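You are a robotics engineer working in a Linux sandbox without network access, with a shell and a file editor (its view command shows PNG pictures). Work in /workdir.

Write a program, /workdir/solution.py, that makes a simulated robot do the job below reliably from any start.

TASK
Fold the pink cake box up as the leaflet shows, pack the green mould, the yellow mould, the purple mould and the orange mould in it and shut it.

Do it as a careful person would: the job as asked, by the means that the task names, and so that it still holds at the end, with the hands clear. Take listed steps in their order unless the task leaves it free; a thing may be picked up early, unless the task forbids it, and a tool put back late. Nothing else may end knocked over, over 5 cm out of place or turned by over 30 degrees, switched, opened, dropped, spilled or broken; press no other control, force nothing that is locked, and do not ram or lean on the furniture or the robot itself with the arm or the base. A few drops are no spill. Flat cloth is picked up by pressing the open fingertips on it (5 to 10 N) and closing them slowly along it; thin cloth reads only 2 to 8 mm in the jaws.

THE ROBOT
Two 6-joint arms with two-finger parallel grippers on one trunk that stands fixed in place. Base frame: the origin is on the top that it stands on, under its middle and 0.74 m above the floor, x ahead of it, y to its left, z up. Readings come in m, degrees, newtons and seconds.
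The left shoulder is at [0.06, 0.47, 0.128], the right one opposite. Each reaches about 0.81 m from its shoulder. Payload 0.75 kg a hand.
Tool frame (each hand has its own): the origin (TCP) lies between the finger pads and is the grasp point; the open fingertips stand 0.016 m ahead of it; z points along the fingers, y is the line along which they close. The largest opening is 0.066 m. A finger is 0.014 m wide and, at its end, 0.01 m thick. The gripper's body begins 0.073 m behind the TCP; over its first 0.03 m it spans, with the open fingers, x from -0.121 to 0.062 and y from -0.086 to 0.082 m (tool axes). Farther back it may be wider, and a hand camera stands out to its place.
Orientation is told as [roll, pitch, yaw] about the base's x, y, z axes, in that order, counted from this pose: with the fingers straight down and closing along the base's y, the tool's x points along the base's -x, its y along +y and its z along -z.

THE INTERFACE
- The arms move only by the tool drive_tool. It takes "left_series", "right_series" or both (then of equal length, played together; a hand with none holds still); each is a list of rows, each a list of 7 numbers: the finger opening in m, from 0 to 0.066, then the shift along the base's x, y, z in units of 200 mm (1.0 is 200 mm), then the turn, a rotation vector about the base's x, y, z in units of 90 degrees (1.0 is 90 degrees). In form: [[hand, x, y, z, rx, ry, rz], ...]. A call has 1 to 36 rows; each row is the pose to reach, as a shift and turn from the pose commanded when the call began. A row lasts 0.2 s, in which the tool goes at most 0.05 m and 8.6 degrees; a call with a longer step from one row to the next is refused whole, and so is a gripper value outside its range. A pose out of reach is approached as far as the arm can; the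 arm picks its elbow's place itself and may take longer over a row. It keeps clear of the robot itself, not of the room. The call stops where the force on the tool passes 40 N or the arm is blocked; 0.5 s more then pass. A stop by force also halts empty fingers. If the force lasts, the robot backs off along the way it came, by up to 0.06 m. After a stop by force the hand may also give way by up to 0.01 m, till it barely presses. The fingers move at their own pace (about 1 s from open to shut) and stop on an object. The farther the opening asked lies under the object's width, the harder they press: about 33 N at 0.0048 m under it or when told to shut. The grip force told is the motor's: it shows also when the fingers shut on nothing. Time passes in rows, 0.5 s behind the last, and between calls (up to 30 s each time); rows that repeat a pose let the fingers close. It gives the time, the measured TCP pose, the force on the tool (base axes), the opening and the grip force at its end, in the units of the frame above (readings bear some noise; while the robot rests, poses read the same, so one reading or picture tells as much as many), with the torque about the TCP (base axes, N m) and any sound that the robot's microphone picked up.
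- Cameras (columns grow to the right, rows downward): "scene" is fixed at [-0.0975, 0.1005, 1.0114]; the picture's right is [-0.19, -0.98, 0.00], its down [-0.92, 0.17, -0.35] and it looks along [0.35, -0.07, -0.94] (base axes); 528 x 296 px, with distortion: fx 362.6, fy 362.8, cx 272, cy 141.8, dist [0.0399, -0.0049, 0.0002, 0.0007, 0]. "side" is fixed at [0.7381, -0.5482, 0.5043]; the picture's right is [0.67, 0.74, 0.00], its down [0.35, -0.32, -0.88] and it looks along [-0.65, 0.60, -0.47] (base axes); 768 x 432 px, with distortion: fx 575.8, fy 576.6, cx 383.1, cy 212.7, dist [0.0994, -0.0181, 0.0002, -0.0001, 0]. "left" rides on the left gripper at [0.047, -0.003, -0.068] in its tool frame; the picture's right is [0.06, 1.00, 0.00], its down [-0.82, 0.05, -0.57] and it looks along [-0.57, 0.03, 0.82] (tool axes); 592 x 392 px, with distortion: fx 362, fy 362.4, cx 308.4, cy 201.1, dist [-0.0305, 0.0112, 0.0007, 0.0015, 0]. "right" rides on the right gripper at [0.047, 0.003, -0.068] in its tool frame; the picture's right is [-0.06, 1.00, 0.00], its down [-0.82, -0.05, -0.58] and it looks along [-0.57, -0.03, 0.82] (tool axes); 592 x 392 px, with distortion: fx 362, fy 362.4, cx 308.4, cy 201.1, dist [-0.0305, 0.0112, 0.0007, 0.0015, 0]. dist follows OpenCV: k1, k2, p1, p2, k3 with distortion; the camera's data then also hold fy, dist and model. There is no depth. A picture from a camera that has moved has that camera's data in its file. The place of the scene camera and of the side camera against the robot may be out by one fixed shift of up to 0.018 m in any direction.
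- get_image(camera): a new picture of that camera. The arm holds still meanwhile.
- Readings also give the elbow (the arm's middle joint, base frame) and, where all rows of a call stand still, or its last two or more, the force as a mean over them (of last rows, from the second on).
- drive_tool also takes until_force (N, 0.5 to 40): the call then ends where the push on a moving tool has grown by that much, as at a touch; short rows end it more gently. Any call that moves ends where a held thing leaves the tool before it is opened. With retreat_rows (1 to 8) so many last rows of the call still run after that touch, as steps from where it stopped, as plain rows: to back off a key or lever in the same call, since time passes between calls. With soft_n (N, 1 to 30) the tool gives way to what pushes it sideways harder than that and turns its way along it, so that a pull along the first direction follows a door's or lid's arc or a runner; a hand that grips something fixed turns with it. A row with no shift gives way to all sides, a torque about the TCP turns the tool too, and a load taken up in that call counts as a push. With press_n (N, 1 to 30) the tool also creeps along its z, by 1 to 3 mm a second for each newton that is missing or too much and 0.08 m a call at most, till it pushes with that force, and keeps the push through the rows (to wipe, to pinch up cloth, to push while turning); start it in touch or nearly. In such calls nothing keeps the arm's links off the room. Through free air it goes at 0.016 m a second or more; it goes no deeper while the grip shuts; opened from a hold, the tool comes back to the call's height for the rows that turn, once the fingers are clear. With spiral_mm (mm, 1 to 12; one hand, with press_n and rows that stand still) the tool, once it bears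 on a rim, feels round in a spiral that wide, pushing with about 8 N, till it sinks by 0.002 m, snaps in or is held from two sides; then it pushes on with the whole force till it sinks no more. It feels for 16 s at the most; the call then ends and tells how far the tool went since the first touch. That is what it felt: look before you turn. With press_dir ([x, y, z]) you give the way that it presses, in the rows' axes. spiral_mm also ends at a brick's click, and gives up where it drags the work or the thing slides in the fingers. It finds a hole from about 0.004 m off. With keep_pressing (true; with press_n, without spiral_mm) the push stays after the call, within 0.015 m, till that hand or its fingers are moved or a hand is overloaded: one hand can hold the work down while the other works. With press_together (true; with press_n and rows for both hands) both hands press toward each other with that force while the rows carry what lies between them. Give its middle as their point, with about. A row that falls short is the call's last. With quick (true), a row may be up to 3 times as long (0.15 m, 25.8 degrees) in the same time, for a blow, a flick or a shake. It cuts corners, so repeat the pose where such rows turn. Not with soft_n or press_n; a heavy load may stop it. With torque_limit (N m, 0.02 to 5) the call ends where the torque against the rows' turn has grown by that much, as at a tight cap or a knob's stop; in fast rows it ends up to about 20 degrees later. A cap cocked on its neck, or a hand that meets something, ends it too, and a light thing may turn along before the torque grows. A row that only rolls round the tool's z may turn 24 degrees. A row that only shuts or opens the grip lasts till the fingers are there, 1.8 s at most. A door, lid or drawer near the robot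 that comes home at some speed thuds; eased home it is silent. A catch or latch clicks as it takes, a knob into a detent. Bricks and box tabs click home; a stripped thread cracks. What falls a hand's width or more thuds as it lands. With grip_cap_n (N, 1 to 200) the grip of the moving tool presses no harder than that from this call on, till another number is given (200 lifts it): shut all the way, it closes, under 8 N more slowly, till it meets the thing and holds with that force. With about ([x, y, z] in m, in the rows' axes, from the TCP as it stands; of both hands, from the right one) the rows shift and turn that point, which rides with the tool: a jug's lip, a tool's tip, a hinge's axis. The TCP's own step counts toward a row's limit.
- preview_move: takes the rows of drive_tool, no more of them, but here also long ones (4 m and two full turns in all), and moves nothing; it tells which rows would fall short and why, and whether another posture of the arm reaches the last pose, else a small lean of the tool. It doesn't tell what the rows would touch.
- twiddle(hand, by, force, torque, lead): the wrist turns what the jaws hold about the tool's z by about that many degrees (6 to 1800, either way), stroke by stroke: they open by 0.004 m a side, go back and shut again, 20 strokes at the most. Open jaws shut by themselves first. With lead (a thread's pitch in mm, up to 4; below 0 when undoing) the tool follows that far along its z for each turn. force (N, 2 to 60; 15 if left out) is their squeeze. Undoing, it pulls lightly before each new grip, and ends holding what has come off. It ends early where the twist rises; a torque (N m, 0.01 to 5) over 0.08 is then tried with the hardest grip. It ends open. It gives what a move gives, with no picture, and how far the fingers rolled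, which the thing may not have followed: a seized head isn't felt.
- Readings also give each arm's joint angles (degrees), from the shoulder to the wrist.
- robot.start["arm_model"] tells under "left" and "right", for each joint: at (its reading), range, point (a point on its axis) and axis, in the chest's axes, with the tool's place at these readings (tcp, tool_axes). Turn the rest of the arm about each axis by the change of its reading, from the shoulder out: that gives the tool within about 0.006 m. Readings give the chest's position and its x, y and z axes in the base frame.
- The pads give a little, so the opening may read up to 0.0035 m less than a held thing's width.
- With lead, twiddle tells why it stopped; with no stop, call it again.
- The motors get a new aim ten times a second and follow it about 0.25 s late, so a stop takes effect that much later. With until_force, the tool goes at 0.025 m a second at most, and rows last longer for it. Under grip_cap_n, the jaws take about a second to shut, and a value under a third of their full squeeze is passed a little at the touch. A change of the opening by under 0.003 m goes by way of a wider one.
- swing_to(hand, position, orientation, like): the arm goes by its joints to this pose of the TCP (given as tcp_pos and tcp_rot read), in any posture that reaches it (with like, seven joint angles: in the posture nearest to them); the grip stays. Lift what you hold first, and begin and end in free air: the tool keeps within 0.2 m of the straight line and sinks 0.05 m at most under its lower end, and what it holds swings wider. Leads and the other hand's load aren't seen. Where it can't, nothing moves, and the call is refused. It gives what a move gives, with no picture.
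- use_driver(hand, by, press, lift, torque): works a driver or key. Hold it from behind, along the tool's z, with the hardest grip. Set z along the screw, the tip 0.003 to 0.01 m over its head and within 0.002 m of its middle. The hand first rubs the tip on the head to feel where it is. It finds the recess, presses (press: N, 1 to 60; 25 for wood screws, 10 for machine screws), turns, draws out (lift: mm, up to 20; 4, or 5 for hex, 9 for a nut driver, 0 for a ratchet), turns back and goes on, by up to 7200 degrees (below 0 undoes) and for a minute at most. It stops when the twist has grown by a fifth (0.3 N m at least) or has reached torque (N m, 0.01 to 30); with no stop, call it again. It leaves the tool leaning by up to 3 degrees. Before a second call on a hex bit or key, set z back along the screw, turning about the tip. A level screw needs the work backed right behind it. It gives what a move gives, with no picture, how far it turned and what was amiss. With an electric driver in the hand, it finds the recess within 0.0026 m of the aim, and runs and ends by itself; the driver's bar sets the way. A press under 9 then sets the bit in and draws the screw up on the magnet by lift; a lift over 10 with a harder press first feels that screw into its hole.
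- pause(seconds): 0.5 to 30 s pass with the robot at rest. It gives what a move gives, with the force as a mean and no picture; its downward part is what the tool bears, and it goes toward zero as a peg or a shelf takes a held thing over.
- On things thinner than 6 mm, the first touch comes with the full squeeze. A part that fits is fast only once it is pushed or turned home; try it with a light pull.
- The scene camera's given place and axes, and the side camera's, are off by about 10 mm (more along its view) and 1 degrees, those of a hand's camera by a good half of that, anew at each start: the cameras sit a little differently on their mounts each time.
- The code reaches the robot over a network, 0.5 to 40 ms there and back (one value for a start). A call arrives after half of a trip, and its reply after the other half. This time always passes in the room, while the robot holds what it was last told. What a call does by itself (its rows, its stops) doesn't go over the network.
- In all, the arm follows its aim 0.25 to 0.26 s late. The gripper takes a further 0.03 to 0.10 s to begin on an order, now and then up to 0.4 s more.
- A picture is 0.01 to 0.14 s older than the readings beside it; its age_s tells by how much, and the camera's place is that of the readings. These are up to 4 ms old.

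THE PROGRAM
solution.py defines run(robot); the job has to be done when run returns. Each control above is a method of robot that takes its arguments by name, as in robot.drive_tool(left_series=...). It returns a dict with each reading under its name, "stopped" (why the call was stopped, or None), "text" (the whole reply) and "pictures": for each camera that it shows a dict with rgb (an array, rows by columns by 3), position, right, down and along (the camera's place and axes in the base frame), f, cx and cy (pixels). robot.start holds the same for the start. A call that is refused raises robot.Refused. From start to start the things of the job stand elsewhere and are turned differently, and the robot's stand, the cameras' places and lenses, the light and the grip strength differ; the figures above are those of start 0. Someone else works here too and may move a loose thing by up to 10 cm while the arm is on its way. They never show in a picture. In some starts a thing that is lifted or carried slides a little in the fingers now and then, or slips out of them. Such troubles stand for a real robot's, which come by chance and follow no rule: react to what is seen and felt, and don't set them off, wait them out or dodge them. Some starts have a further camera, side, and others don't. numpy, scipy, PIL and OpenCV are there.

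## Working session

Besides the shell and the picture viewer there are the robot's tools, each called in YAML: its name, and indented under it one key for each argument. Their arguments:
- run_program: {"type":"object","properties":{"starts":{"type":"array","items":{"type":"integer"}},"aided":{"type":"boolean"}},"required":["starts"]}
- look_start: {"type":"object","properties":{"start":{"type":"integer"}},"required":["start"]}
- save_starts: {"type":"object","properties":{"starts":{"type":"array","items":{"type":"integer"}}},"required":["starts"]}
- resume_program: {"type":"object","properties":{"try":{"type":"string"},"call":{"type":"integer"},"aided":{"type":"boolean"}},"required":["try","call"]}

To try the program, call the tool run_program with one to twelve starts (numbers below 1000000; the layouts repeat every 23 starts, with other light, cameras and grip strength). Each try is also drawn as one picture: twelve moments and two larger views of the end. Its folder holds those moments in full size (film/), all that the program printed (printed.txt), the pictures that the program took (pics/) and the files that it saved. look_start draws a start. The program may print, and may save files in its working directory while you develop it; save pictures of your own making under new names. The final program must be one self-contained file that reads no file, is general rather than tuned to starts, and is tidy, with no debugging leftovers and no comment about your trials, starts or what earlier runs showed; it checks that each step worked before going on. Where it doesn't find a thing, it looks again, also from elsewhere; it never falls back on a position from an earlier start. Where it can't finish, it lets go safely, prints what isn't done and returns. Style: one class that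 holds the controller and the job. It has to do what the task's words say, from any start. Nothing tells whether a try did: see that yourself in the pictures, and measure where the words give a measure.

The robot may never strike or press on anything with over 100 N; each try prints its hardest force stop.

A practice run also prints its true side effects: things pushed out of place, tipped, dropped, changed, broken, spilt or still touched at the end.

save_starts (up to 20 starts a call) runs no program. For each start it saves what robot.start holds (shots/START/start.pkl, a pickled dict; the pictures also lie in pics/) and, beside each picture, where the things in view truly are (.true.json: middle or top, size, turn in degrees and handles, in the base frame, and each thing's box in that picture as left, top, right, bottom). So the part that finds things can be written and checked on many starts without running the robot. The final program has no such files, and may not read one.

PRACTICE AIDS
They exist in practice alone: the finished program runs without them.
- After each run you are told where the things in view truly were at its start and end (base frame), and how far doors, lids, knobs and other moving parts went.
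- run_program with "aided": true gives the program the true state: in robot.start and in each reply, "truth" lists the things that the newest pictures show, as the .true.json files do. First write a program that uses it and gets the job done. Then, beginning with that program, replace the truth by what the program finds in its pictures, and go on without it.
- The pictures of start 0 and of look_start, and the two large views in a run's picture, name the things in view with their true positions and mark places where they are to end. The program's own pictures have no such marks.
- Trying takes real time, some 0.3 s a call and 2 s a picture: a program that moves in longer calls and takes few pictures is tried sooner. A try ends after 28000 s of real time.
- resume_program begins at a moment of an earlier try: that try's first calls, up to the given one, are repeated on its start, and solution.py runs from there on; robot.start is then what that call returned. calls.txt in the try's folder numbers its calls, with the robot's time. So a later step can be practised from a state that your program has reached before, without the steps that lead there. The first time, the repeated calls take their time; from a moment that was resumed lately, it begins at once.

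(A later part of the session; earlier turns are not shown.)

```bash
cd /workdir/src; cat b_arm.py; cat dbg.py
```

```text
class Packer:
    """The controller of both arms, what is known of the scene, and the job."""

    def __init__(self, robot):
        self.robot = robot
        self.reading = start = robot.start
        model = start['arm_model']
        self.shoulder = {h: 1000 * np.add(model[h]['point'][1], start['chest position'])
                         for h in SIDE}
        self.limits = {h: np.array(model[h]['range'])[JOINTS].T for h in SIDE}
        # Estimates: the box's pose, its panels' angles and the errors of arms and cameras.
        self.est = defaultdict(float, x=np.nan)
        self.edge = np.inf
        self.moulds = {}
        self.board = []
        self.seen = {}
        self.disturbed = {}
        self.holder = self.grip = None
        self.load = {h: np.zeros((0, 3)) for h in SIDE}
        self.clicks = 0
        self.pictures = 0
        self.latched = set()
        self.gap = {h: self.opening(h) for h in SIDE}
        self.push = {h: np.zeros(3) for h in SIDE}
        self.trend = {h: np.zeros(6) for h in SIDE}
        self.joints = {h: self.read_joints(h) for h in SIDE}
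        self.command = {}
        self.anchored = set()
        self.trail = {h: [] for h in SIDE}
        self.active = LEFT
        self.mount = {}
        for h in SIDE:
            tip, axes = self.tool(h, self.joints[h])
            view = self.develop(h, start['pictures'][h])
            self.mount[h] = (view.place - tip) @ axes, axes.T @ view.axes

    # ---- Arms

    def footing(self, hand, true):
        """An arm's axes and shoulder: as they truly stand, or as its readings take them to."""
        error = self.vector(hand + ' foot') * true
        return spin(error[:3]), self.shoulder[hand] + error[3:]

    def chain(self, hand, q, true=True):
        """Fingertips and tool axes, with a point and the direction of each joint's axis."""
        k, (foot, shoulder) = SIDE[hand], self.footing(hand, true)
        upper = foot @ turn(Z, -k * q[0]) @ turn(Y, q[1])
        fore = upper @ turn(Y, q[2])
        twisted = fore @ turn(Z, -k * q[3])
        axes = twisted @ turn(Y, q[4]) @ turn(Z, -k * q[5])
        elbow = shoulder + upper @ (60, 0, 300)
        wrist = elbow + 300 * fore[:, 2]
        return (wrist + (200 + TIP) * axes[:, 2], axes,
                np.array([shoulder, shoulder, elbow, wrist, wrist, wrist]),
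                np.array([-k * foot[:, 2], upper[:, 1], upper[:, 1], -k * fore[:, 2], twisted[:, 1],
                          -k * axes[:, 2]]))

    def tool(self, hand, q, true=True):
        return self.chain(hand, q, true)[:2]

    def solve(self, hand, way, near=None, true=True):
        """Joint angles for a way point, elbow up, with the wrist in the posture nearest to `near`."""
        k, upper, crank = SIDE[hand], np.hypot(300, 60), np.arctan2(60, 300)
        foot, shoulder = self.footing(hand, true)
        x, y, z = (way.tip - (200 + TIP) * way.axes[:, 2] - shoulder) @ foot
        far = np.clip(norm([x, y, z]), 10, upper + 299.99)
        swing = np.arctan2(y, x)
        lift = np.arctan2(np.hypot(x, y), z) - np.arccos((60 ** 2 + far ** 2) / (2 * upper * far))
        bend = np.arccos((far ** 2 - upper ** 2 - 300 ** 2) / (600 * upper))
        m = (foot @ turn(Z, np.degrees(swing)) @ turn(Y, np.degrees(lift + bend))).T @ way.axes
        twist, roll = np.arctan2(m[1, 2], m[0, 2]), np.arctan2(m[2, 1], -m[2, 0])
        pitch = np.arccos(np.clip(m[2, 2], -1, 1))
        both = np.degrees([[-k * swing, lift - crank, bend + crank, flip - k * twist, j * pitch,
                            flip - k * roll] for j, flip in ((1, 0), (-1, np.pi))])
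        if near is None:
            return (both[0] + 180) % 360 - 180
        both = (both - near + 180) % 360 - 180
        return near + both[np.abs(both).sum(1).argmin()]

    def margin(self, hand, q):
        """How far the joints are from their limits and from singular postures."""
        q = q - self.vector(hand + ' joints')
        low, high = self.limits[hand]
        return min((q - low).min(), (high - q).min(), abs(q[4]) - 6, .7 * (q[2] - 23))

    def within(self, hand, q, spare=2):
        """The nearest joint angles that the arm can take, with the elbow still bent."""
        low, high = self.limits[hand] + self.vector(hand + ' joints')
        return np.clip(q, np.maximum(low + spare, [-180, -180, 25, -180, -180, -180]), high - spare)

    def weight(self, hand, q):
        """The torque of the arm's own weight on shoulder and elbow, in N m."""
        tip, axes, (_, shoulder, elbow, wrist, _, _), lines = self.chain(hand, q)
        masses = np.array([.79, .32, .41, .115, .6])
        places = np.array([shoulder + .74 * (elbow - shoulder), elbow + .53 * (wrist - elbow),
                           elbow + .83 * (wrist - elbow), wrist + 47 * axes[:, 2],
                           tip + axes @ (-28, 0, -111)])
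        ahead = np.cross(lines[1], Z) * 9.81e-3
        return np.array([0, masses @ (places - shoulder) @ ahead,
                         masses[1:] @ (places[1:] - elbow) @ ahead, 0, 0, 0])

    def vector(self, owner):
        """The six estimated errors of an arm's joints or foot, of a camera or of a single view."""
        return np.array([self.est[owner, i] for i in range(6)])

    def read_joints(self, hand):
        axes = Rotation.from_euler('xyz', self.reading[hand + '_tcp_rot'], degrees=True).as_matrix() @ DOWN
        tip = np.multiply(self.reading[hand + '_tcp_pos'], 1000) + TIP * axes[:, 2]
        near = np.array(self.reading[hand + '_joint angles'])[JOINTS]
        return self.solve(hand, Way(tip, axes), near, true=False)

    def true_joints(self, hand):
        return self.read_joints(hand) + self.vector(hand + ' joints')

    def opening(self, hand):
        return 1000 * self.reading[hand + '_finger_gap']

    def aim(self, hand):
        """The way point at which the hand is meant to be now."""
        return Way(*self.tool(hand, self.joints[hand]), self.gap[hand], self.push[hand])

    def motor(self, hand, q, trend, push):
        """The joints to command so that the soft arm truly stands at q and exerts a force."""
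        tip, _, points, lines = self.chain(hand, q)
        weight = self.weight(hand, q)
        return (q - self.vector(hand + ' joints') - .16 * weight
                + (FRICTION + .052 * abs(weight)) * trend
                + np.cross(lines, tip - points) @ push / 1000 / STIFFNESS)

    def tcp(self, hand, q):
        tip, axes = self.tool(hand, q, true=False)
        return tip - TIP * axes[:, 2], axes

    # ---- Motion

    def call(self, control, **arguments):
        self.reading = getattr(self.robot, control)(**arguments)
        self.clicks += self.reading['text'].count('click')
        return self.reading['stopped']

    def wait(self, seconds):
        self.call('pause', seconds=seconds)

    def anchor(self, hand):
        """Rows are relative to the last command, so set that to a known pose."""
        q = self.motor(hand, self.joints[hand], self.trend[hand], self.push[hand])
        place, axes = self.command[hand] = self.tcp(hand, q)
        angles = Rotation.from_matrix(axes @ DOWN).as_euler('xyz', degrees=True)
        try:
            for _ in range(3):
                if not self.call('swing_to', hand=hand, position=(place / 1000).tolist(),
                                 orientation=angles.tolist(), like=np.insert(q, 2, 0).tolist()):
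                    break
            self.anchored.add(hand)
        except self.robot.Refused:
            self.command[hand] = self.tcp(hand, self.read_joints(hand))
            self.anchored.discard(hand)

    def play(self, tracks, **options):
        """Drive the hands along tracks of equal length, made of joints, opening and force."""
        rows = {h: [] for h in tracks}
        for h, track in tracks.items():
            if h not in self.anchored:
                self.anchor(h)
            self.active = h
            self.trail[h] += [(self.joints[h], self.gap[h], self.push[h]), *track]
            last, trend = self.joints[h], self.trend[h]
            for q, gap, push in track:
                last, trend = q, np.clip(trend + (q - last) / .1, -1, 1)
                rows[h].append((self.tcp(h, self.motor(h, q, trend, push)), gap, q, trend, push))
        done, total = 0, len(track)
        while done < total:
            series = {h + '_series': [[float(np.clip(gap, 0, OPEN)) / 1000,
                                       *((place - self.command[h][0]) / 200).tolist(),
                                       *(between(self.command[h][1], axes) / 90).tolist()]
                                      for (place, axes), gap, *_ in rows[h][done:done + 36]]
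                      for h in rows}
            stop = self.call('drive_tool', **series, **options)
            row = re.search(r'row (\d+)', stop or '')
            done = min(total, done + (max(1, int(row[1])) if row else 36))
            blocked = stop and 'left the tool' not in stop
            for h in rows:
                reached = rows[h][done - 1]
                self.command[h], self.gap[h], self.joints[h], self.trend[h], self.push[h] = reached
                if blocked:
                    self.joints[h], self.trend[h], self.push[h] = self.true_joints(h), np.zeros(6), 0 * Z
            if stop or 'out of reach' in self.reading['text']:
                for h in sorted(SIDE, key=lambda h: h not in rows):
                    self.anchor(h)
            if blocked:
                raise RuntimeError(stop)

    def track(self, hand, ways, speed):
        """Joints, opening and force for each row along straight lines between way points."""
        last, q, track = self.aim(hand), self.joints[hand], []
        for way in ways:
            shift, rotation = way.tip - last.tip, between(last.axes, way.axes)
            wider, harder = way.gap - last.gap, way.push - last.push
            rows = max(norm(shift) / (.2 * speed), norm(rotation) / 7, abs(wider) / 12, norm(harder) / 5)
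            count = max(1, int(np.ceil(rows)))
            for u in np.arange(1, count + 1) / count:
                step = Way(last.tip + u * shift, spin(u * rotation) @ last.axes)
                q = self.within(hand, self.solve(hand, step, q))
                track.append((q, last.gap + u * wider, last.push + u * harder))
            last = way
        return track

    def move(self, hand, *ways, speed=80, rest=0):
        """Go straight from way point to way point; `speed` is in mm/s and `rest` in rows."""
        track = self.track(hand, ways, speed)
        self.play({hand: track + track[-1:] * rest})

    def move_both(self, ways, speed):
        """Move both hands so that they pass their way points at the same time."""
        tracks = {h: [] for h in SIDE}
        saved = dict(self.joints), dict(self.gap), dict(self.push)
        for pair in zip(ways[LEFT], ways[RIGHT]):
            parts = {h: self.track(h, [way], speed) for h, way in zip(SIDE, pair)}
            count = max(map(len, parts.values()))
            for h, (*_, end) in parts.items():
                begin = self.joints[h], self.gap[h], self.push[h]
                tracks[h] += zip(*[line(a, b, count + 1)[1:] for a, b in zip(begin, end)])
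                self.joints[h], self.gap[h], self.push[h] = end
        self.joints, self.gap, self.push = saved
        self.play(tracks)

    def withdraw(self, hand, distance, gap):
        """Open the fingers and draw them back along their length."""
        way = self.aim(hand)._replace(gap=gap)
        self.move(hand, way)
        self.move(hand, backed(way, distance), speed=150)

    def retrace(self, hand):
        """Go back the way that the hand came since it was last in free air or at rest."""
        trail, self.trail[hand] = self.trail[hand], []
        if trail:
            nearest = np.argmin([norm(q - self.joints[hand]) for q, _, _ in trail])
            self.play({hand: [(q, gap, 0 * Z) for q, gap, _ in trail[nearest::-1]]}, quick=True)
            self.trail[hand] = []

    def lift(self, hand, height):
        way = self.aim(hand)
        self.move(hand, moved(way, 0), moved(way, height * Z), speed=60)

    # ---- Planning

    def clearance(self, hand, q, gap, skip=0, touch=(), alone=False):
        """The arm's distance from the nearest obstacle that it is not meant to touch."""
        tip, axes, joints, _ = self.chain(hand, q)
        load = tip + self.load[hand] @ axes.T
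        points, whole = (np.r_[hand_points(tip, axes, gap, n), load] for n in (skip, 0))
        forearm, (x, _, z) = line(joints[2], joints[3], 12), points.T
        leaflet = min(self.edge, 380) - 430
        gaps = [np.hypot((x - self.edge).clip(0), z.clip(0)).min(),
                np.maximum((x - leaflet) * sin(55) + z * cos(55), z - 260).min(),
                to_segment(points, *POLE[::2]) - 20, to_segment(points, *POLE[:2]) - 40,
                to_segment(forearm, *POLE[::2]) - 50,
                to_segment(points, joints[0] - 120 * Z, joints[0] - 50 * Z) - 99]
        if np.isfinite(self.est['x']):
            for name, place in self.placed().items():
                gaps.append(to_panel(forearm, name, *place) - 30)
                if name not in touch:
                    gaps.append(to_panel(points, name, *place))
        gaps += [to_disc(points, spot, 60, 10) for spot in self.board]
        gaps += [to_disc(whole, foot, 22, foot[2] + 21) for colour, foot in self.moulds.items()
                 if colour not in touch]
        if not alone:
            other = OTHER[hand]
            tip, axes, joints, _ = self.chain(other, self.joints[other])
            gaps += [to_hand(points, tip, axes, self.gap[other]), to_segment(points, *joints[2:4]) - 35,
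                     to_hand(forearm, tip, axes, self.gap[other]) - 35]
        return min(gaps)

    def rate(self, hand, ways, margin=12, room=12, skip=2, **options):
        """The worst share of the wanted joint margin and clearance along some way points."""
        q, worst = None, np.inf
        for way in ways:
            q = self.solve(hand, way, q)
            worst = min(worst, self.margin(hand, q) / margin,
                        self.clearance(hand, q, way.gap, skip, **options) / room)
        return worst

    def choose(self, hand, plan, choices, part=slice(None), **options):
        """The way points of the first choice that is roomy enough, or else of the best one."""
        best = -np.inf, None
        for choice in choices:
            ways = plan(*choice)
            best = max(best, (self.rate(hand, ways[part], **options), ways), key=lambda b: b[0])
            if best[0] >= 1:
                break
        if best[0] < -1:
            raise RuntimeError(f'the {hand} arm has no room')
        return best[1]

    def routes(self, hand, start, goal):
        """Corners, in joint angles, of ever wider routes between two postures."""
        def raised(q, height):
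            tip, axes = self.tool(hand, q)
            above = Way(np.r_[tip[:2], height], axes)
            return self.within(hand, self.solve(hand, above, q), 8) if height > tip[2] else q

        for z in (0, 60, 100, 150, 200, 260, 320):
            yield start, raised(start, z), raised(goal, z), goal
        for x, y, z in ((360, 300, 150), (360, 300, 280), (200, 300, 280), (300, 200, 330)):
            via = self.solve(hand, Way(np.array([x, y * SIDE[hand], z]), DOWN))
            for first, last in product((0, 100, z), repeat=2):
                yield start, raised(start, first), via, raised(goal, last), goal

    def route_track(self, hand, corners, gap):
        """A quick track along a route. The fingers take their new opening on its middle part."""
        track = []
        for leg, (a, b) in enumerate(pairwise(corners)):
            poses = [self.tool(hand, q) for q in line(a, b, 6)]
            rows = [max(norm(p1 - p) / 9, norm(between(r, r1)) / 3.4)
                    for (p, r), (p1, r1) in pairwise(poses)]
            count = int(np.ceil(max(abs(b - a).max() / 15, *rows) - 1e-3))
            for u in np.linspace(0, 1, count + 2)[1:] if count > 0 else ():
                opened = np.clip(leg - 1 + u, 0, 1)
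                track.append((a + (b - a) * (u + sin(90 * u) ** 2) / 2,
                              self.gap[hand] + opened * (gap - self.gap[hand]), 0 * Z))
        return track[:-1] + [(corners[-1], gap, 0 * Z)]

    def travel(self, hand, way, rest=0):
        """Go to a way point through free air, by the first route that keeps clear of everything."""
        start, goal = self.joints[hand], self.within(hand, self.solve(hand, way))
        ends = [(self.tool(hand, q)[0], self.clearance(hand, q, gap) - 2)
                for q, gap in ((start, self.gap[hand]), (goal, way.gap))]

        def slack(q, gap):
            tip = self.tool(hand, q)[0]
            return self.clearance(hand, q, gap) - min(20, *[room + .15 * norm(tip - p) for p, room in ends])

        best = -np.inf, []
        for corners in self.routes(hand, start, goal):
            track, worst, last = self.route_track(hand, corners, way.gap), np.inf, start
            for q, gap, _ in track:
                worst, last = min(worst, *[slack(p, gap) for p in line(last, q, 4)[1:]]), q
                if worst <= best[0]:
                    break
            else:
                best = worst, track
            if best[0] >= 0:
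                break
        self.play({hand: best[1] + best[1][-1:] * rest}, quick=True)
        self.trail[hand] = []

    def park(self, hand):
        self.travel(hand, Way(np.array([330, 400 * SIDE[hand], 200]), DOWN, OPEN))



import pickle, sys, time, traceback
np.set_printoptions(precision=1, suppress=True, linewidth=220)
NAMES = {'front': 'front wall', 'back': 'back wall', 'lid': 'lid', 'tuck': 'tuck flap'}
for k_, n_ in (('+', 'right '), ('-', 'left ')):
    NAMES.update({'front ear' + k_: n_ + 'front ear', 'back ear' + k_: n_ + 'back ear', 'outer' + k_: n_ + 'outer wall',
                  'top' + k_: n_ + 'wall top', 'inner' + k_: n_ + 'inner wall', 'wing' + k_: n_ + 'lid wing'})
SHORT = lambda n: n.replace('front ear', 'fe').replace('back ear', 'be').replace('outer', 'o').replace('inner', 'i')
import builtins
def print(*a):
    with open('log.txt', 'a') as f: builtins.print(*a, file=f)
    if str(a[0]).startswith(('Trouble', 'Cannot', 'Not done', 'The ', 'stopped')): builtins.print(str(a[0])[:110], *a[1:], end='; ')
VERBOSE = False; SAVE = True; SIDECAM = False; SPLIT = False; TRACESHUT = False; SPOIL = False; GOOD = SHUTTING


class Spy:
    def __init__(s, rb):
        s.rb = rb; s.n = 0; s.start = rb.start; s.Refused = rb.Refused; s.tr = {}; s.when = {}; s.box = None; s.tm = []; s.t = 0; s.take(rb.start)
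    def take(s, r):
        s.t = r.get('time', s.t)
        for t in r.get('truth') or ():
            if t['name'] == 'pink cake box': s.box = t
            for k, n in NAMES.items():
                if t['name'] == 'pink cake box ' + n: s.tr[k] = t['now']; s.when[k] = s.n
        if r.get('truth'): s.tm = [t for t in r['truth'] if t['name'] == 'mould'] or s.tm
        if r.get('stopped'): print(f'    STOP #{s.n}', r['stopped'][:90], [np.round(r[h + '_wrist_force']) for h in SIDE])
        for l in r.get('text', '').splitlines():
            if any(w in l for w in ('click', 'thud', 'crack', 'out of reach')): print(f'    NOTE #{s.n}', l[:200])
        return r
    def __getattr__(s, k):
        def f(**a): s.n += 1; return s.take(getattr(s.rb, k)(**a))
        return f


class Dbg(Packer):
    shown = {}; left = 99; nlog = 0; stop_at = None; raw = {}
    def state(s): return {k: v for k, v in s.__dict__.items() if k not in ('robot', 'raw', 'stop_at')} | {'reading': {k: v for k, v in s.reading.items() if k != 'pictures'}}
    def mark(s, name): pickle.dump(s.state() | {'n': s.robot.n, 't': s.robot.t}, open(f'at_{name}.pkl', 'wb'))
    def truth(s):
        b = s.robot.box
        return dict(s.robot.tr, x=b['centre'][0] * 1e3, y=b['centre'][1] * 1e3, yaw=b['yaw'] - 90, tilt=b['tilt']) if b else {}
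    def develop(s, camera, picture):
        v = super().develop(camera, picture); s.raw = dict(list(s.raw.items())[-24:]); s.raw[v.name] = (camera, picture, {k: x for k, x in s.reading.items() if k not in ('pictures', 'truth')}); return v
    def dump(s, tag, views, before):
        s.nlog += 1
        if SAVE: pickle.dump(dict(tag=tag, state=before, pics=[s.raw[v.name] for v in views], truth=s.truth(), tm=s.robot.tm), open(f'look{s.nlog:02d}.pkl', 'wb'))
    def calibrate(s, scene, views):
        before = pickle.loads(pickle.dumps(s.state())); ok = super().calibrate(scene, views); s.dump('cal', [scene] + views, before)
        print('  cal', ok, 'support', [round(100 * s.support(v)) for v in [scene] + views], 'own', np.std([s.vector(v.name) for v in views], 0).round(2).tolist())
        if VERBOSE:
            for h in SIDE: print('  ', h, s.vector(h + ' joints'), s.vector(h), s.vector(h + ' foot'))
        s.report('cal'); return ok
    def measure(s, views, loose):
        before = pickle.loads(pickle.dumps(s.state())); q = super().measure(views, loose); s.dump('look', views, before | {'disturbed': loose}); s.report(f'look{s.nlog} {q:.2f}'); return q
    def report(s, tag):
        t = s.truth(); o = f'  {tag} t{s.robot.t:.0f} ({s.est["x"]:.0f} {s.est["y"]:.0f} {s.est["yaw"]:.0f})'
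        if t: o += ' err' + str(np.array([s.est[k] - t[k] for k in POSE])) + (f' tilt{t["tilt"]}' if t['tilt'] else '')
        for k in FOLDS:
            fresh = k in t and s.robot.when[k] >= s.robot.n - 4; e = s.est[k] - t[k] if fresh else 0
            if abs(s.est[k] - s.shown.get(k, 0)) > 4 or abs(e) > 5:
                o += f' {SHORT(k)}={s.est[k]:.0f}' + (f'[{t[k]:.0f}]' if abs(e) > 2 else ''); s.shown = {**s.shown, k: s.est[k]}
        print(o)
    def locate(s, colour):
        p = super().locate(colour)
        if s.robot.tm:
            M = np.array([t['centre'] for t in s.robot.tm]) * 1e3 - 10.5 * Z; print('  mould', p, 'err', p - M[norm(M - p).argmin()])
        return p
    def choose(s, hand, plan, choices, part=slice(None), **o):
        choices = list(choices); ways = super().choose(hand, plan, choices, part, **o); r = s.rate(hand, ways[part], **o)
        if r < (1 if VERBOSE else .5):
            q = None; m = []
            for w in ways[part]: q = s.solve(hand, w, q); m.append((s.margin(hand, q), s.clearance(hand, q, w.gap, o.get('skip', 2), o.get('touch', ()), o.get('alone', False))))
            m = np.array(m); print('    tight', plan.__qualname__.split('.')[1], hand, next(c for c in choices if all(np.allclose(a.tip, b.tip) and np.allclose(a.axes, b.axes) for a, b in zip(plan(*c), ways))), 'margin %.0f@%d room %.0f@%d' % (m[:, 0].min(), m[:, 0].argmin(), m[:, 1].min(), m[:, 1].argmin()))
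        return ways
    def play(s, tracks, **o):
        for h, t in tracks.items():
            m = min(s.margin(h, r[0]) for r in t) if not o else 9
            if m < 2: print('    !! margin', h, round(m), traceback.extract_stack()[-3].name)
            if o:
                c = min(s.clearance(h, r[0], r[1]) for r in t)
                if c < 0: print('    !! travel room', h, round(c), traceback.extract_stack()[-3].name)
        super().play(tracks, **o)
        if SIDECAM and not o: s.shoot(); s.say(traceback.extract_stack()[-3].name + ':' + str(traceback.extract_stack()[-3].lineno), *tracks)
    def move(s, hand, *ways, **o):
        if s.tracing and o.get('speed') == 45:
            out = []
            for w in ways:
                super().move(hand, w, **o); s.eye = 'side'; s.shoot(); s.eye = RIGHT; s.shoot(); t = s.truth(); e = s.tool(hand, s.true_joints(hand))[0] - w.tip
                out.append(f"{t['lid']:.0f}/{t['tuck']:.0f} x{t['x']:.0f}y{t['yaw']:.0f} e{e[0]:.0f},{e[2]:.0f}")
            return print('  SHUT', ' | '.join(out))
        if not SPLIT: return super().move(hand, *ways, **o)
        for w in ways: super().move(hand, w, **o)
    def shoot(s):
        try: r = s.robot.take(s.robot.rb.get_image(camera=s.eye))
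        except s.robot.Refused: s.eye = 'scene'; return s.shoot()
        s.robot.n += 1; cv2.imwrite(f's{s.robot.n}.png', r['pictures'][s.eye]['rgb'][..., ::-1])
    eye = 'side'
    def say(s, tag, *hs):
        t = s.truth(); o = f'    {tag} #{s.robot.n}'
        for h in hs: o += f' {h[0].upper()}e{s.tool(h, s.true_joints(h))[0] - s.aim(h).tip} F{np.round(s.reading[h + "_wrist_force"])} g{s.opening(h):.1f}'
        last = getattr(s, 'last', {}); s.last = t
        print(o, ' '.join(f'{SHORT(k)}={v:.0f}' for k, v in t.items() if abs(v - last.get(k, v)) > 1.5))
    def take(s, step):
        aim = step.aim
        if s.stop_at and s.stop_at in aim: raise SystemExit
        name = aim[4:].replace(' ', '_'); print(f'{name} #{s.robot.n}')
        if SAVE: s.mark(f'{name}_{s.robot.n}')
        s.left -= 1
        if s.left < 0: raise SystemExit
        return super().take(step)
    def shut(s):
        s.tracing = TRACESHUT
        global SHUTTING, SPOIL
        SHUTTING = GOOD[:4] + ((56, 90, 30, 39, 3), (66, 75, 25, 38, 3), (73, 70, 15, 38, 3), (79, 70, 10, 38, 3)) if SPOIL else GOOD; SPOIL = False
        if False:
            mid = s.on_box(10, 0, 70)
            s.travel(RIGHT, *s.choose(RIGHT, lambda a, d, r: [s.viewpoint(RIGHT, mid, a, 72, d, a - r)], product((-80, -65, -50), (330, 380), (180, 135, 225)), margin=15, room=50))
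        try: super().shut()
        finally: s.tracing = False
    tracing = False
    def trace(s, views, name):
        super().trace(views, name); print(f'  trace {s.est[name]:.0f}[{s.truth().get(name, 999):.0f}]')


def go(robot, stop_at=None, steps=99):
    if robot.start['time'] > 0:
        import glob
        def far(f):
            d = pickle.load(open(f, 'rb')); r = d['reading']
            return abs(d.get('t', -9) - robot.start['time']) / 2 + max(abs(np.subtract(r[h + '_joint angles'], robot.start[h + '_joint angles'])).max() for h in SIDE)
        f = min(sorted(glob.glob('/workdir/runs/*/at_*.pkl')), key=far); d = pickle.load(open(f, 'rb')); r = d['reading']; assert far(f) < 3
        print('  resumed', f)
        s = Dbg.__new__(Dbg); s.robot = Spy(robot); s.robot.n = d.pop('n'); s.anchored = set(SIDE); s.__dict__.update(d); s.reading = robot.start if 'left_tcp_pos' in robot.start else r
    else: s = Dbg(Spy(robot))
    s.stop_at = stop_at; s.left = steps
    try: s.work()
    except SystemExit: s.mark('end'); print('stopped at', s.robot.n)
    return s
```

```bash
cd /workdir/runs/079_start246; ls | head -80; tail -30 log.txt | cut -c1-600; cat printed.txt | cut -c1-500; tail -90 calls.txt | cut -c1-160
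```

```text
at_back_ear+_folded_133.pkl
at_back_ear-_folded_111.pkl
at_back_wall_folded_80.pkl
at_blank_found_0.pkl
at_front_ear+_folded_152.pkl
at_front_ear-_folded_126.pkl
at_front_wall_folded_44.pkl
at_green_mould_packed_253.pkl
at_lid_shut_377.pkl
at_lid_shut_432.pkl
at_lid_shut_481.pkl
at_lid_shut_523.pkl
at_orange_mould_packed_315.pkl
at_purple_mould_packed_298.pkl
at_side_flap+_raised_159.pkl
at_side_flap-_raised_169.pkl
at_side_wall+_locked_219.pkl
at_side_wall-_locked_191.pkl
at_tuck_flap_folded_332.pkl
at_wing+_folded_349.pkl
at_wing-_folded_357.pkl
at_yellow_mould_packed_281.pkl
calls.txt
film
film.png
log.txt
look01.pkl
look02.pkl
look03.pkl
look04.pkl
look05.pkl
look06.pkl
look07.pkl
look08.pkl
look09.pkl
look10.pkl
look11.pkl
look12.pkl
look13.pkl
look14.pkl
look15.pkl
look16.pkl
look17.pkl
look18.pkl
look19.pkl
look20.pkl
look21.pkl
look22.pkl
look23.pkl
look24.pkl
look25.pkl
look26.pkl
look27.pkl
look28.pkl
look29.pkl
look30.pkl
look31.pkl
look32.pkl
look33.pkl
look34.pkl
look35.pkl
look36.pkl
look37.pkl
look38.pkl
look39.pkl
look40.pkl
look41.pkl
look42.pkl
look43.pkl
look44.pkl
look45.pkl
look46.pkl
look47.pkl
look48.pkl
look49.pkl
look50.pkl
look51.pkl
look52.pkl
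look53.pkl
look54.pkl
  look37 0.38 t1107 (331 -36 11) err[2.1 4.5 0.8] front=96[84] lid=46[53] i+=100[95] fe-=87 i-=99[92]
  look38 0.33 t1107 (332 -37 11) err[3.  4.1 1.1] front=87[84] lid=47[53] be+=80 i+=100[95] i-=99[92]
  look39 0.34 t1107 (332 -37 11) err[3.  4.2 1. ] lid=47[53] i+=100[95] i-=99[92]
  look40 0.36 t1107 (332 -37 11) err[2.9 4.3 0.9] lid=47[53] i+=100[95] i-=99[92]
  look41 0.34 t1107 (332 -37 11) err[3.  4.1 1.1] lid=47[53] i+=100[95] i-=99[92]
  look42 0.38 t1107 (332 -37 11) err[2.9 4.  0.9] lid=46[53] i+=100[95] i-=99[92]
  look43 0.39 t1107 (331 -37 11) err[2.4 4.  0.9] lid=50[53] i+=100[95] i-=99[92]
  look44 0.35 t1107 (332 -37 11) err[2.8 4.3 1. ] lid=47[53] tuck=41[46] i+=100[95] i-=99[92]
  look45 0.36 t1107 (332 -37 11) err[3.2 4.1 0.9] lid=47[53] i+=100[95] i-=99[92]
  look46 0.95 t1142 (331 -38 11) err[2.  3.4 1.1] lid=53 tuck=46 i-=99[92]
lid_shut #481
    tight prop right (-135, 35, 180) margin 9@1 room 0@1
    tight shut left (50, 1) margin 5@5 room 11@10
  SHUT 53/46 x329y10 e-1,4 | 58/66 x326y13 e6,2 | 58/87 x326y14 e12,2 | 61/87 x326y15 e11,-1 | 69/85 x325y16 e15,-2 | 74/77 x325y15 e11,-3 | 78/65 x325y15 e6,-2 | 81/57 x326y15 e2,-0 | 83/48 x327y15 e-4,-0 | 86/27 x327y15 e-4,4
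  look47 0.54 t1192 (342 -43 19) err[0.2 6.7 0.4] wing+=88 i+=100[95] i-=99[92]
  look48 0.53 t1192 (342 -43 19) err[-0.1  7.4  0.5] front=79[84] top+=95[84] i+=104[95] wing-=97[92] o-=86[90] i-=99[92]
  look49 0.55 t1192 (342 -43 19) err[-0.2  7.4  0.3] front=83 be+=85 top+=79[84] i+=100[95] wing-=98[92] i-=101[92]
  look50 0.55 t1192 (342 -44 19) err[0.4 6.5 0.4] i+=100[95] wing-=94 i-=99[92]
  look51 0.53 t1192 (342 -44 19) err[0.5 6.2 0.4] wing+=92[90] i+=100[95] i-=99[92]
  look52 0.55 t1192 (342 -43 19) err[0.2 6.6 0.4] wing+=87[90] i+=100[95] i-=99[92]
  look53 0.54 t1192 (342 -44 19) err[0.5 6.4 0.3] i+=100[95] i-=99[92]
  look54 0.56 t1192 (342 -43 19) err[0.2 6.8 0.4] i+=100[95] i-=99[92]
  look55 0.53 t1192 (342 -44 19) err[0.4 6.3 0.4] wing+=92[90] i+=100[95] i-=99[92]
  look56 0.54 t1192 (342 -44 19) err[0.4 6.2 0.3] i+=100[95] i-=99[92]
  look57 0.54 t1192 (342 -44 19) err[0.5 6.2 0.3] i+=100[95] i-=99[92]
lid_shut #523
    tight shut left (50, 1) margin 11@5 room 13@10
  SHUT 54/49 x344y19 e-2,-0 | 58/67 x343y19 e7,2 | 56/90 x341y21 e14,2 | 59/90 x340y22 e14,-5 | 63/92 x339y22 e15,4 | 71/81 x339y22 e11,1 | 78/67 x339y22 e8,-2 | 81/56 x339y22 e3,-1 | 83/48 x339y22 e-5,0 | 86/24 x339y22 e-6,3
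  look58 0.80 t1279 (342 -44 22) err[-0.2  2.   0.7] back=93 tuck=42 be+=81 i+=100[95] i-=99[92]
Not done: the lid shut.
Not done: the lid shut.; 
478 1139.1 s get_image
479 1141.7 s drive_tool
480 1141.7 s get_image
481 1141.8 s get_image
482 1149.8 s drive_tool
483 1151.1 s drive_tool
484 1154.7 s drive_tool
485 1156.2 s drive_tool
486 1156.3 s get_image
487 1156.3 s get_image
488 1157.7 s drive_tool
489 1157.7 s get_image
490 1157.8 s get_image
491 1158.9 s drive_tool
492 1158.9 s get_image
493 1159.0 s get_image
494 1160.0 s drive_tool
495 1160.0 s get_image
496 1160.0 s get_image
497 1161.2 s drive_tool
498 1161.2 s get_image
499 1161.3 s get_image
500 1162.3 s drive_tool
501 1162.3 s get_image
502 1162.3 s get_image
503 1163.3 s drive_tool
504 1163.3 s get_image
505 1163.4 s get_image
506 1164.4 s drive_tool
507 1164.4 s get_image
508 1164.5 s get_image
509 1165.8 s drive_tool
510 1165.8 s get_image
511 1165.9 s get_image
512 1166.7 s drive_tool
513 1166.7 s get_image
514 1166.8 s get_image
515 1179.3 s pause
516 1183.3 s drive_tool
517 1184.1 s drive_tool
518 1185.0 s drive_tool
519 1187.9 s drive_tool
520 1187.9 s get_image
521 1192.5 s drive_tool
522 1192.6 s get_image
523 1192.7 s get_image
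524 1228.0 s drive_tool
525 1229.4 s drive_tool
526 1235.6 s drive_tool
527 1237.1 s drive_tool
528 1237.1 s get_image
529 1237.2 s get_image
530 1238.7 s drive_tool
531 1238.7 s get_image
532 1238.7 s get_image
533 1239.7 s drive_tool
534 1239.7 s get_image
535 1239.8 s get_image
536 1240.8 s drive_tool
537 1240.8 s get_image
538 1240.9 s get_image
539 1242.1 s drive_tool
540 1242.1 s get_image
541 1242.2 s get_image
542 1243.2 s drive_tool
543 1243.2 s get_image
544 1243.2 s get_image
545 1244.3 s drive_tool
546 1244.3 s get_image
547 1244.4 s get_image
548 1245.4 s drive_tool
549 1245.4 s get_image
550 1245.5 s get_image
551 1246.8 s drive_tool
552 1246.8 s get_image
553 1246.9 s get_image
554 1247.7 s drive_tool
555 1247.7 s get_image
556 1247.8 s get_image
557 1260.3 s pause
558 1264.3 s drive_tool
559 1265.0 s drive_tool
560 1266.0 s drive_tool
561 1271.0 s drive_tool
562 1271.0 s get_image
563 1278.6 s drive_tool
564 1278.6 s get_image
565 1278.7 s get_image
566 1284.8 s drive_tool
567 1288.4 s drive_tool
```

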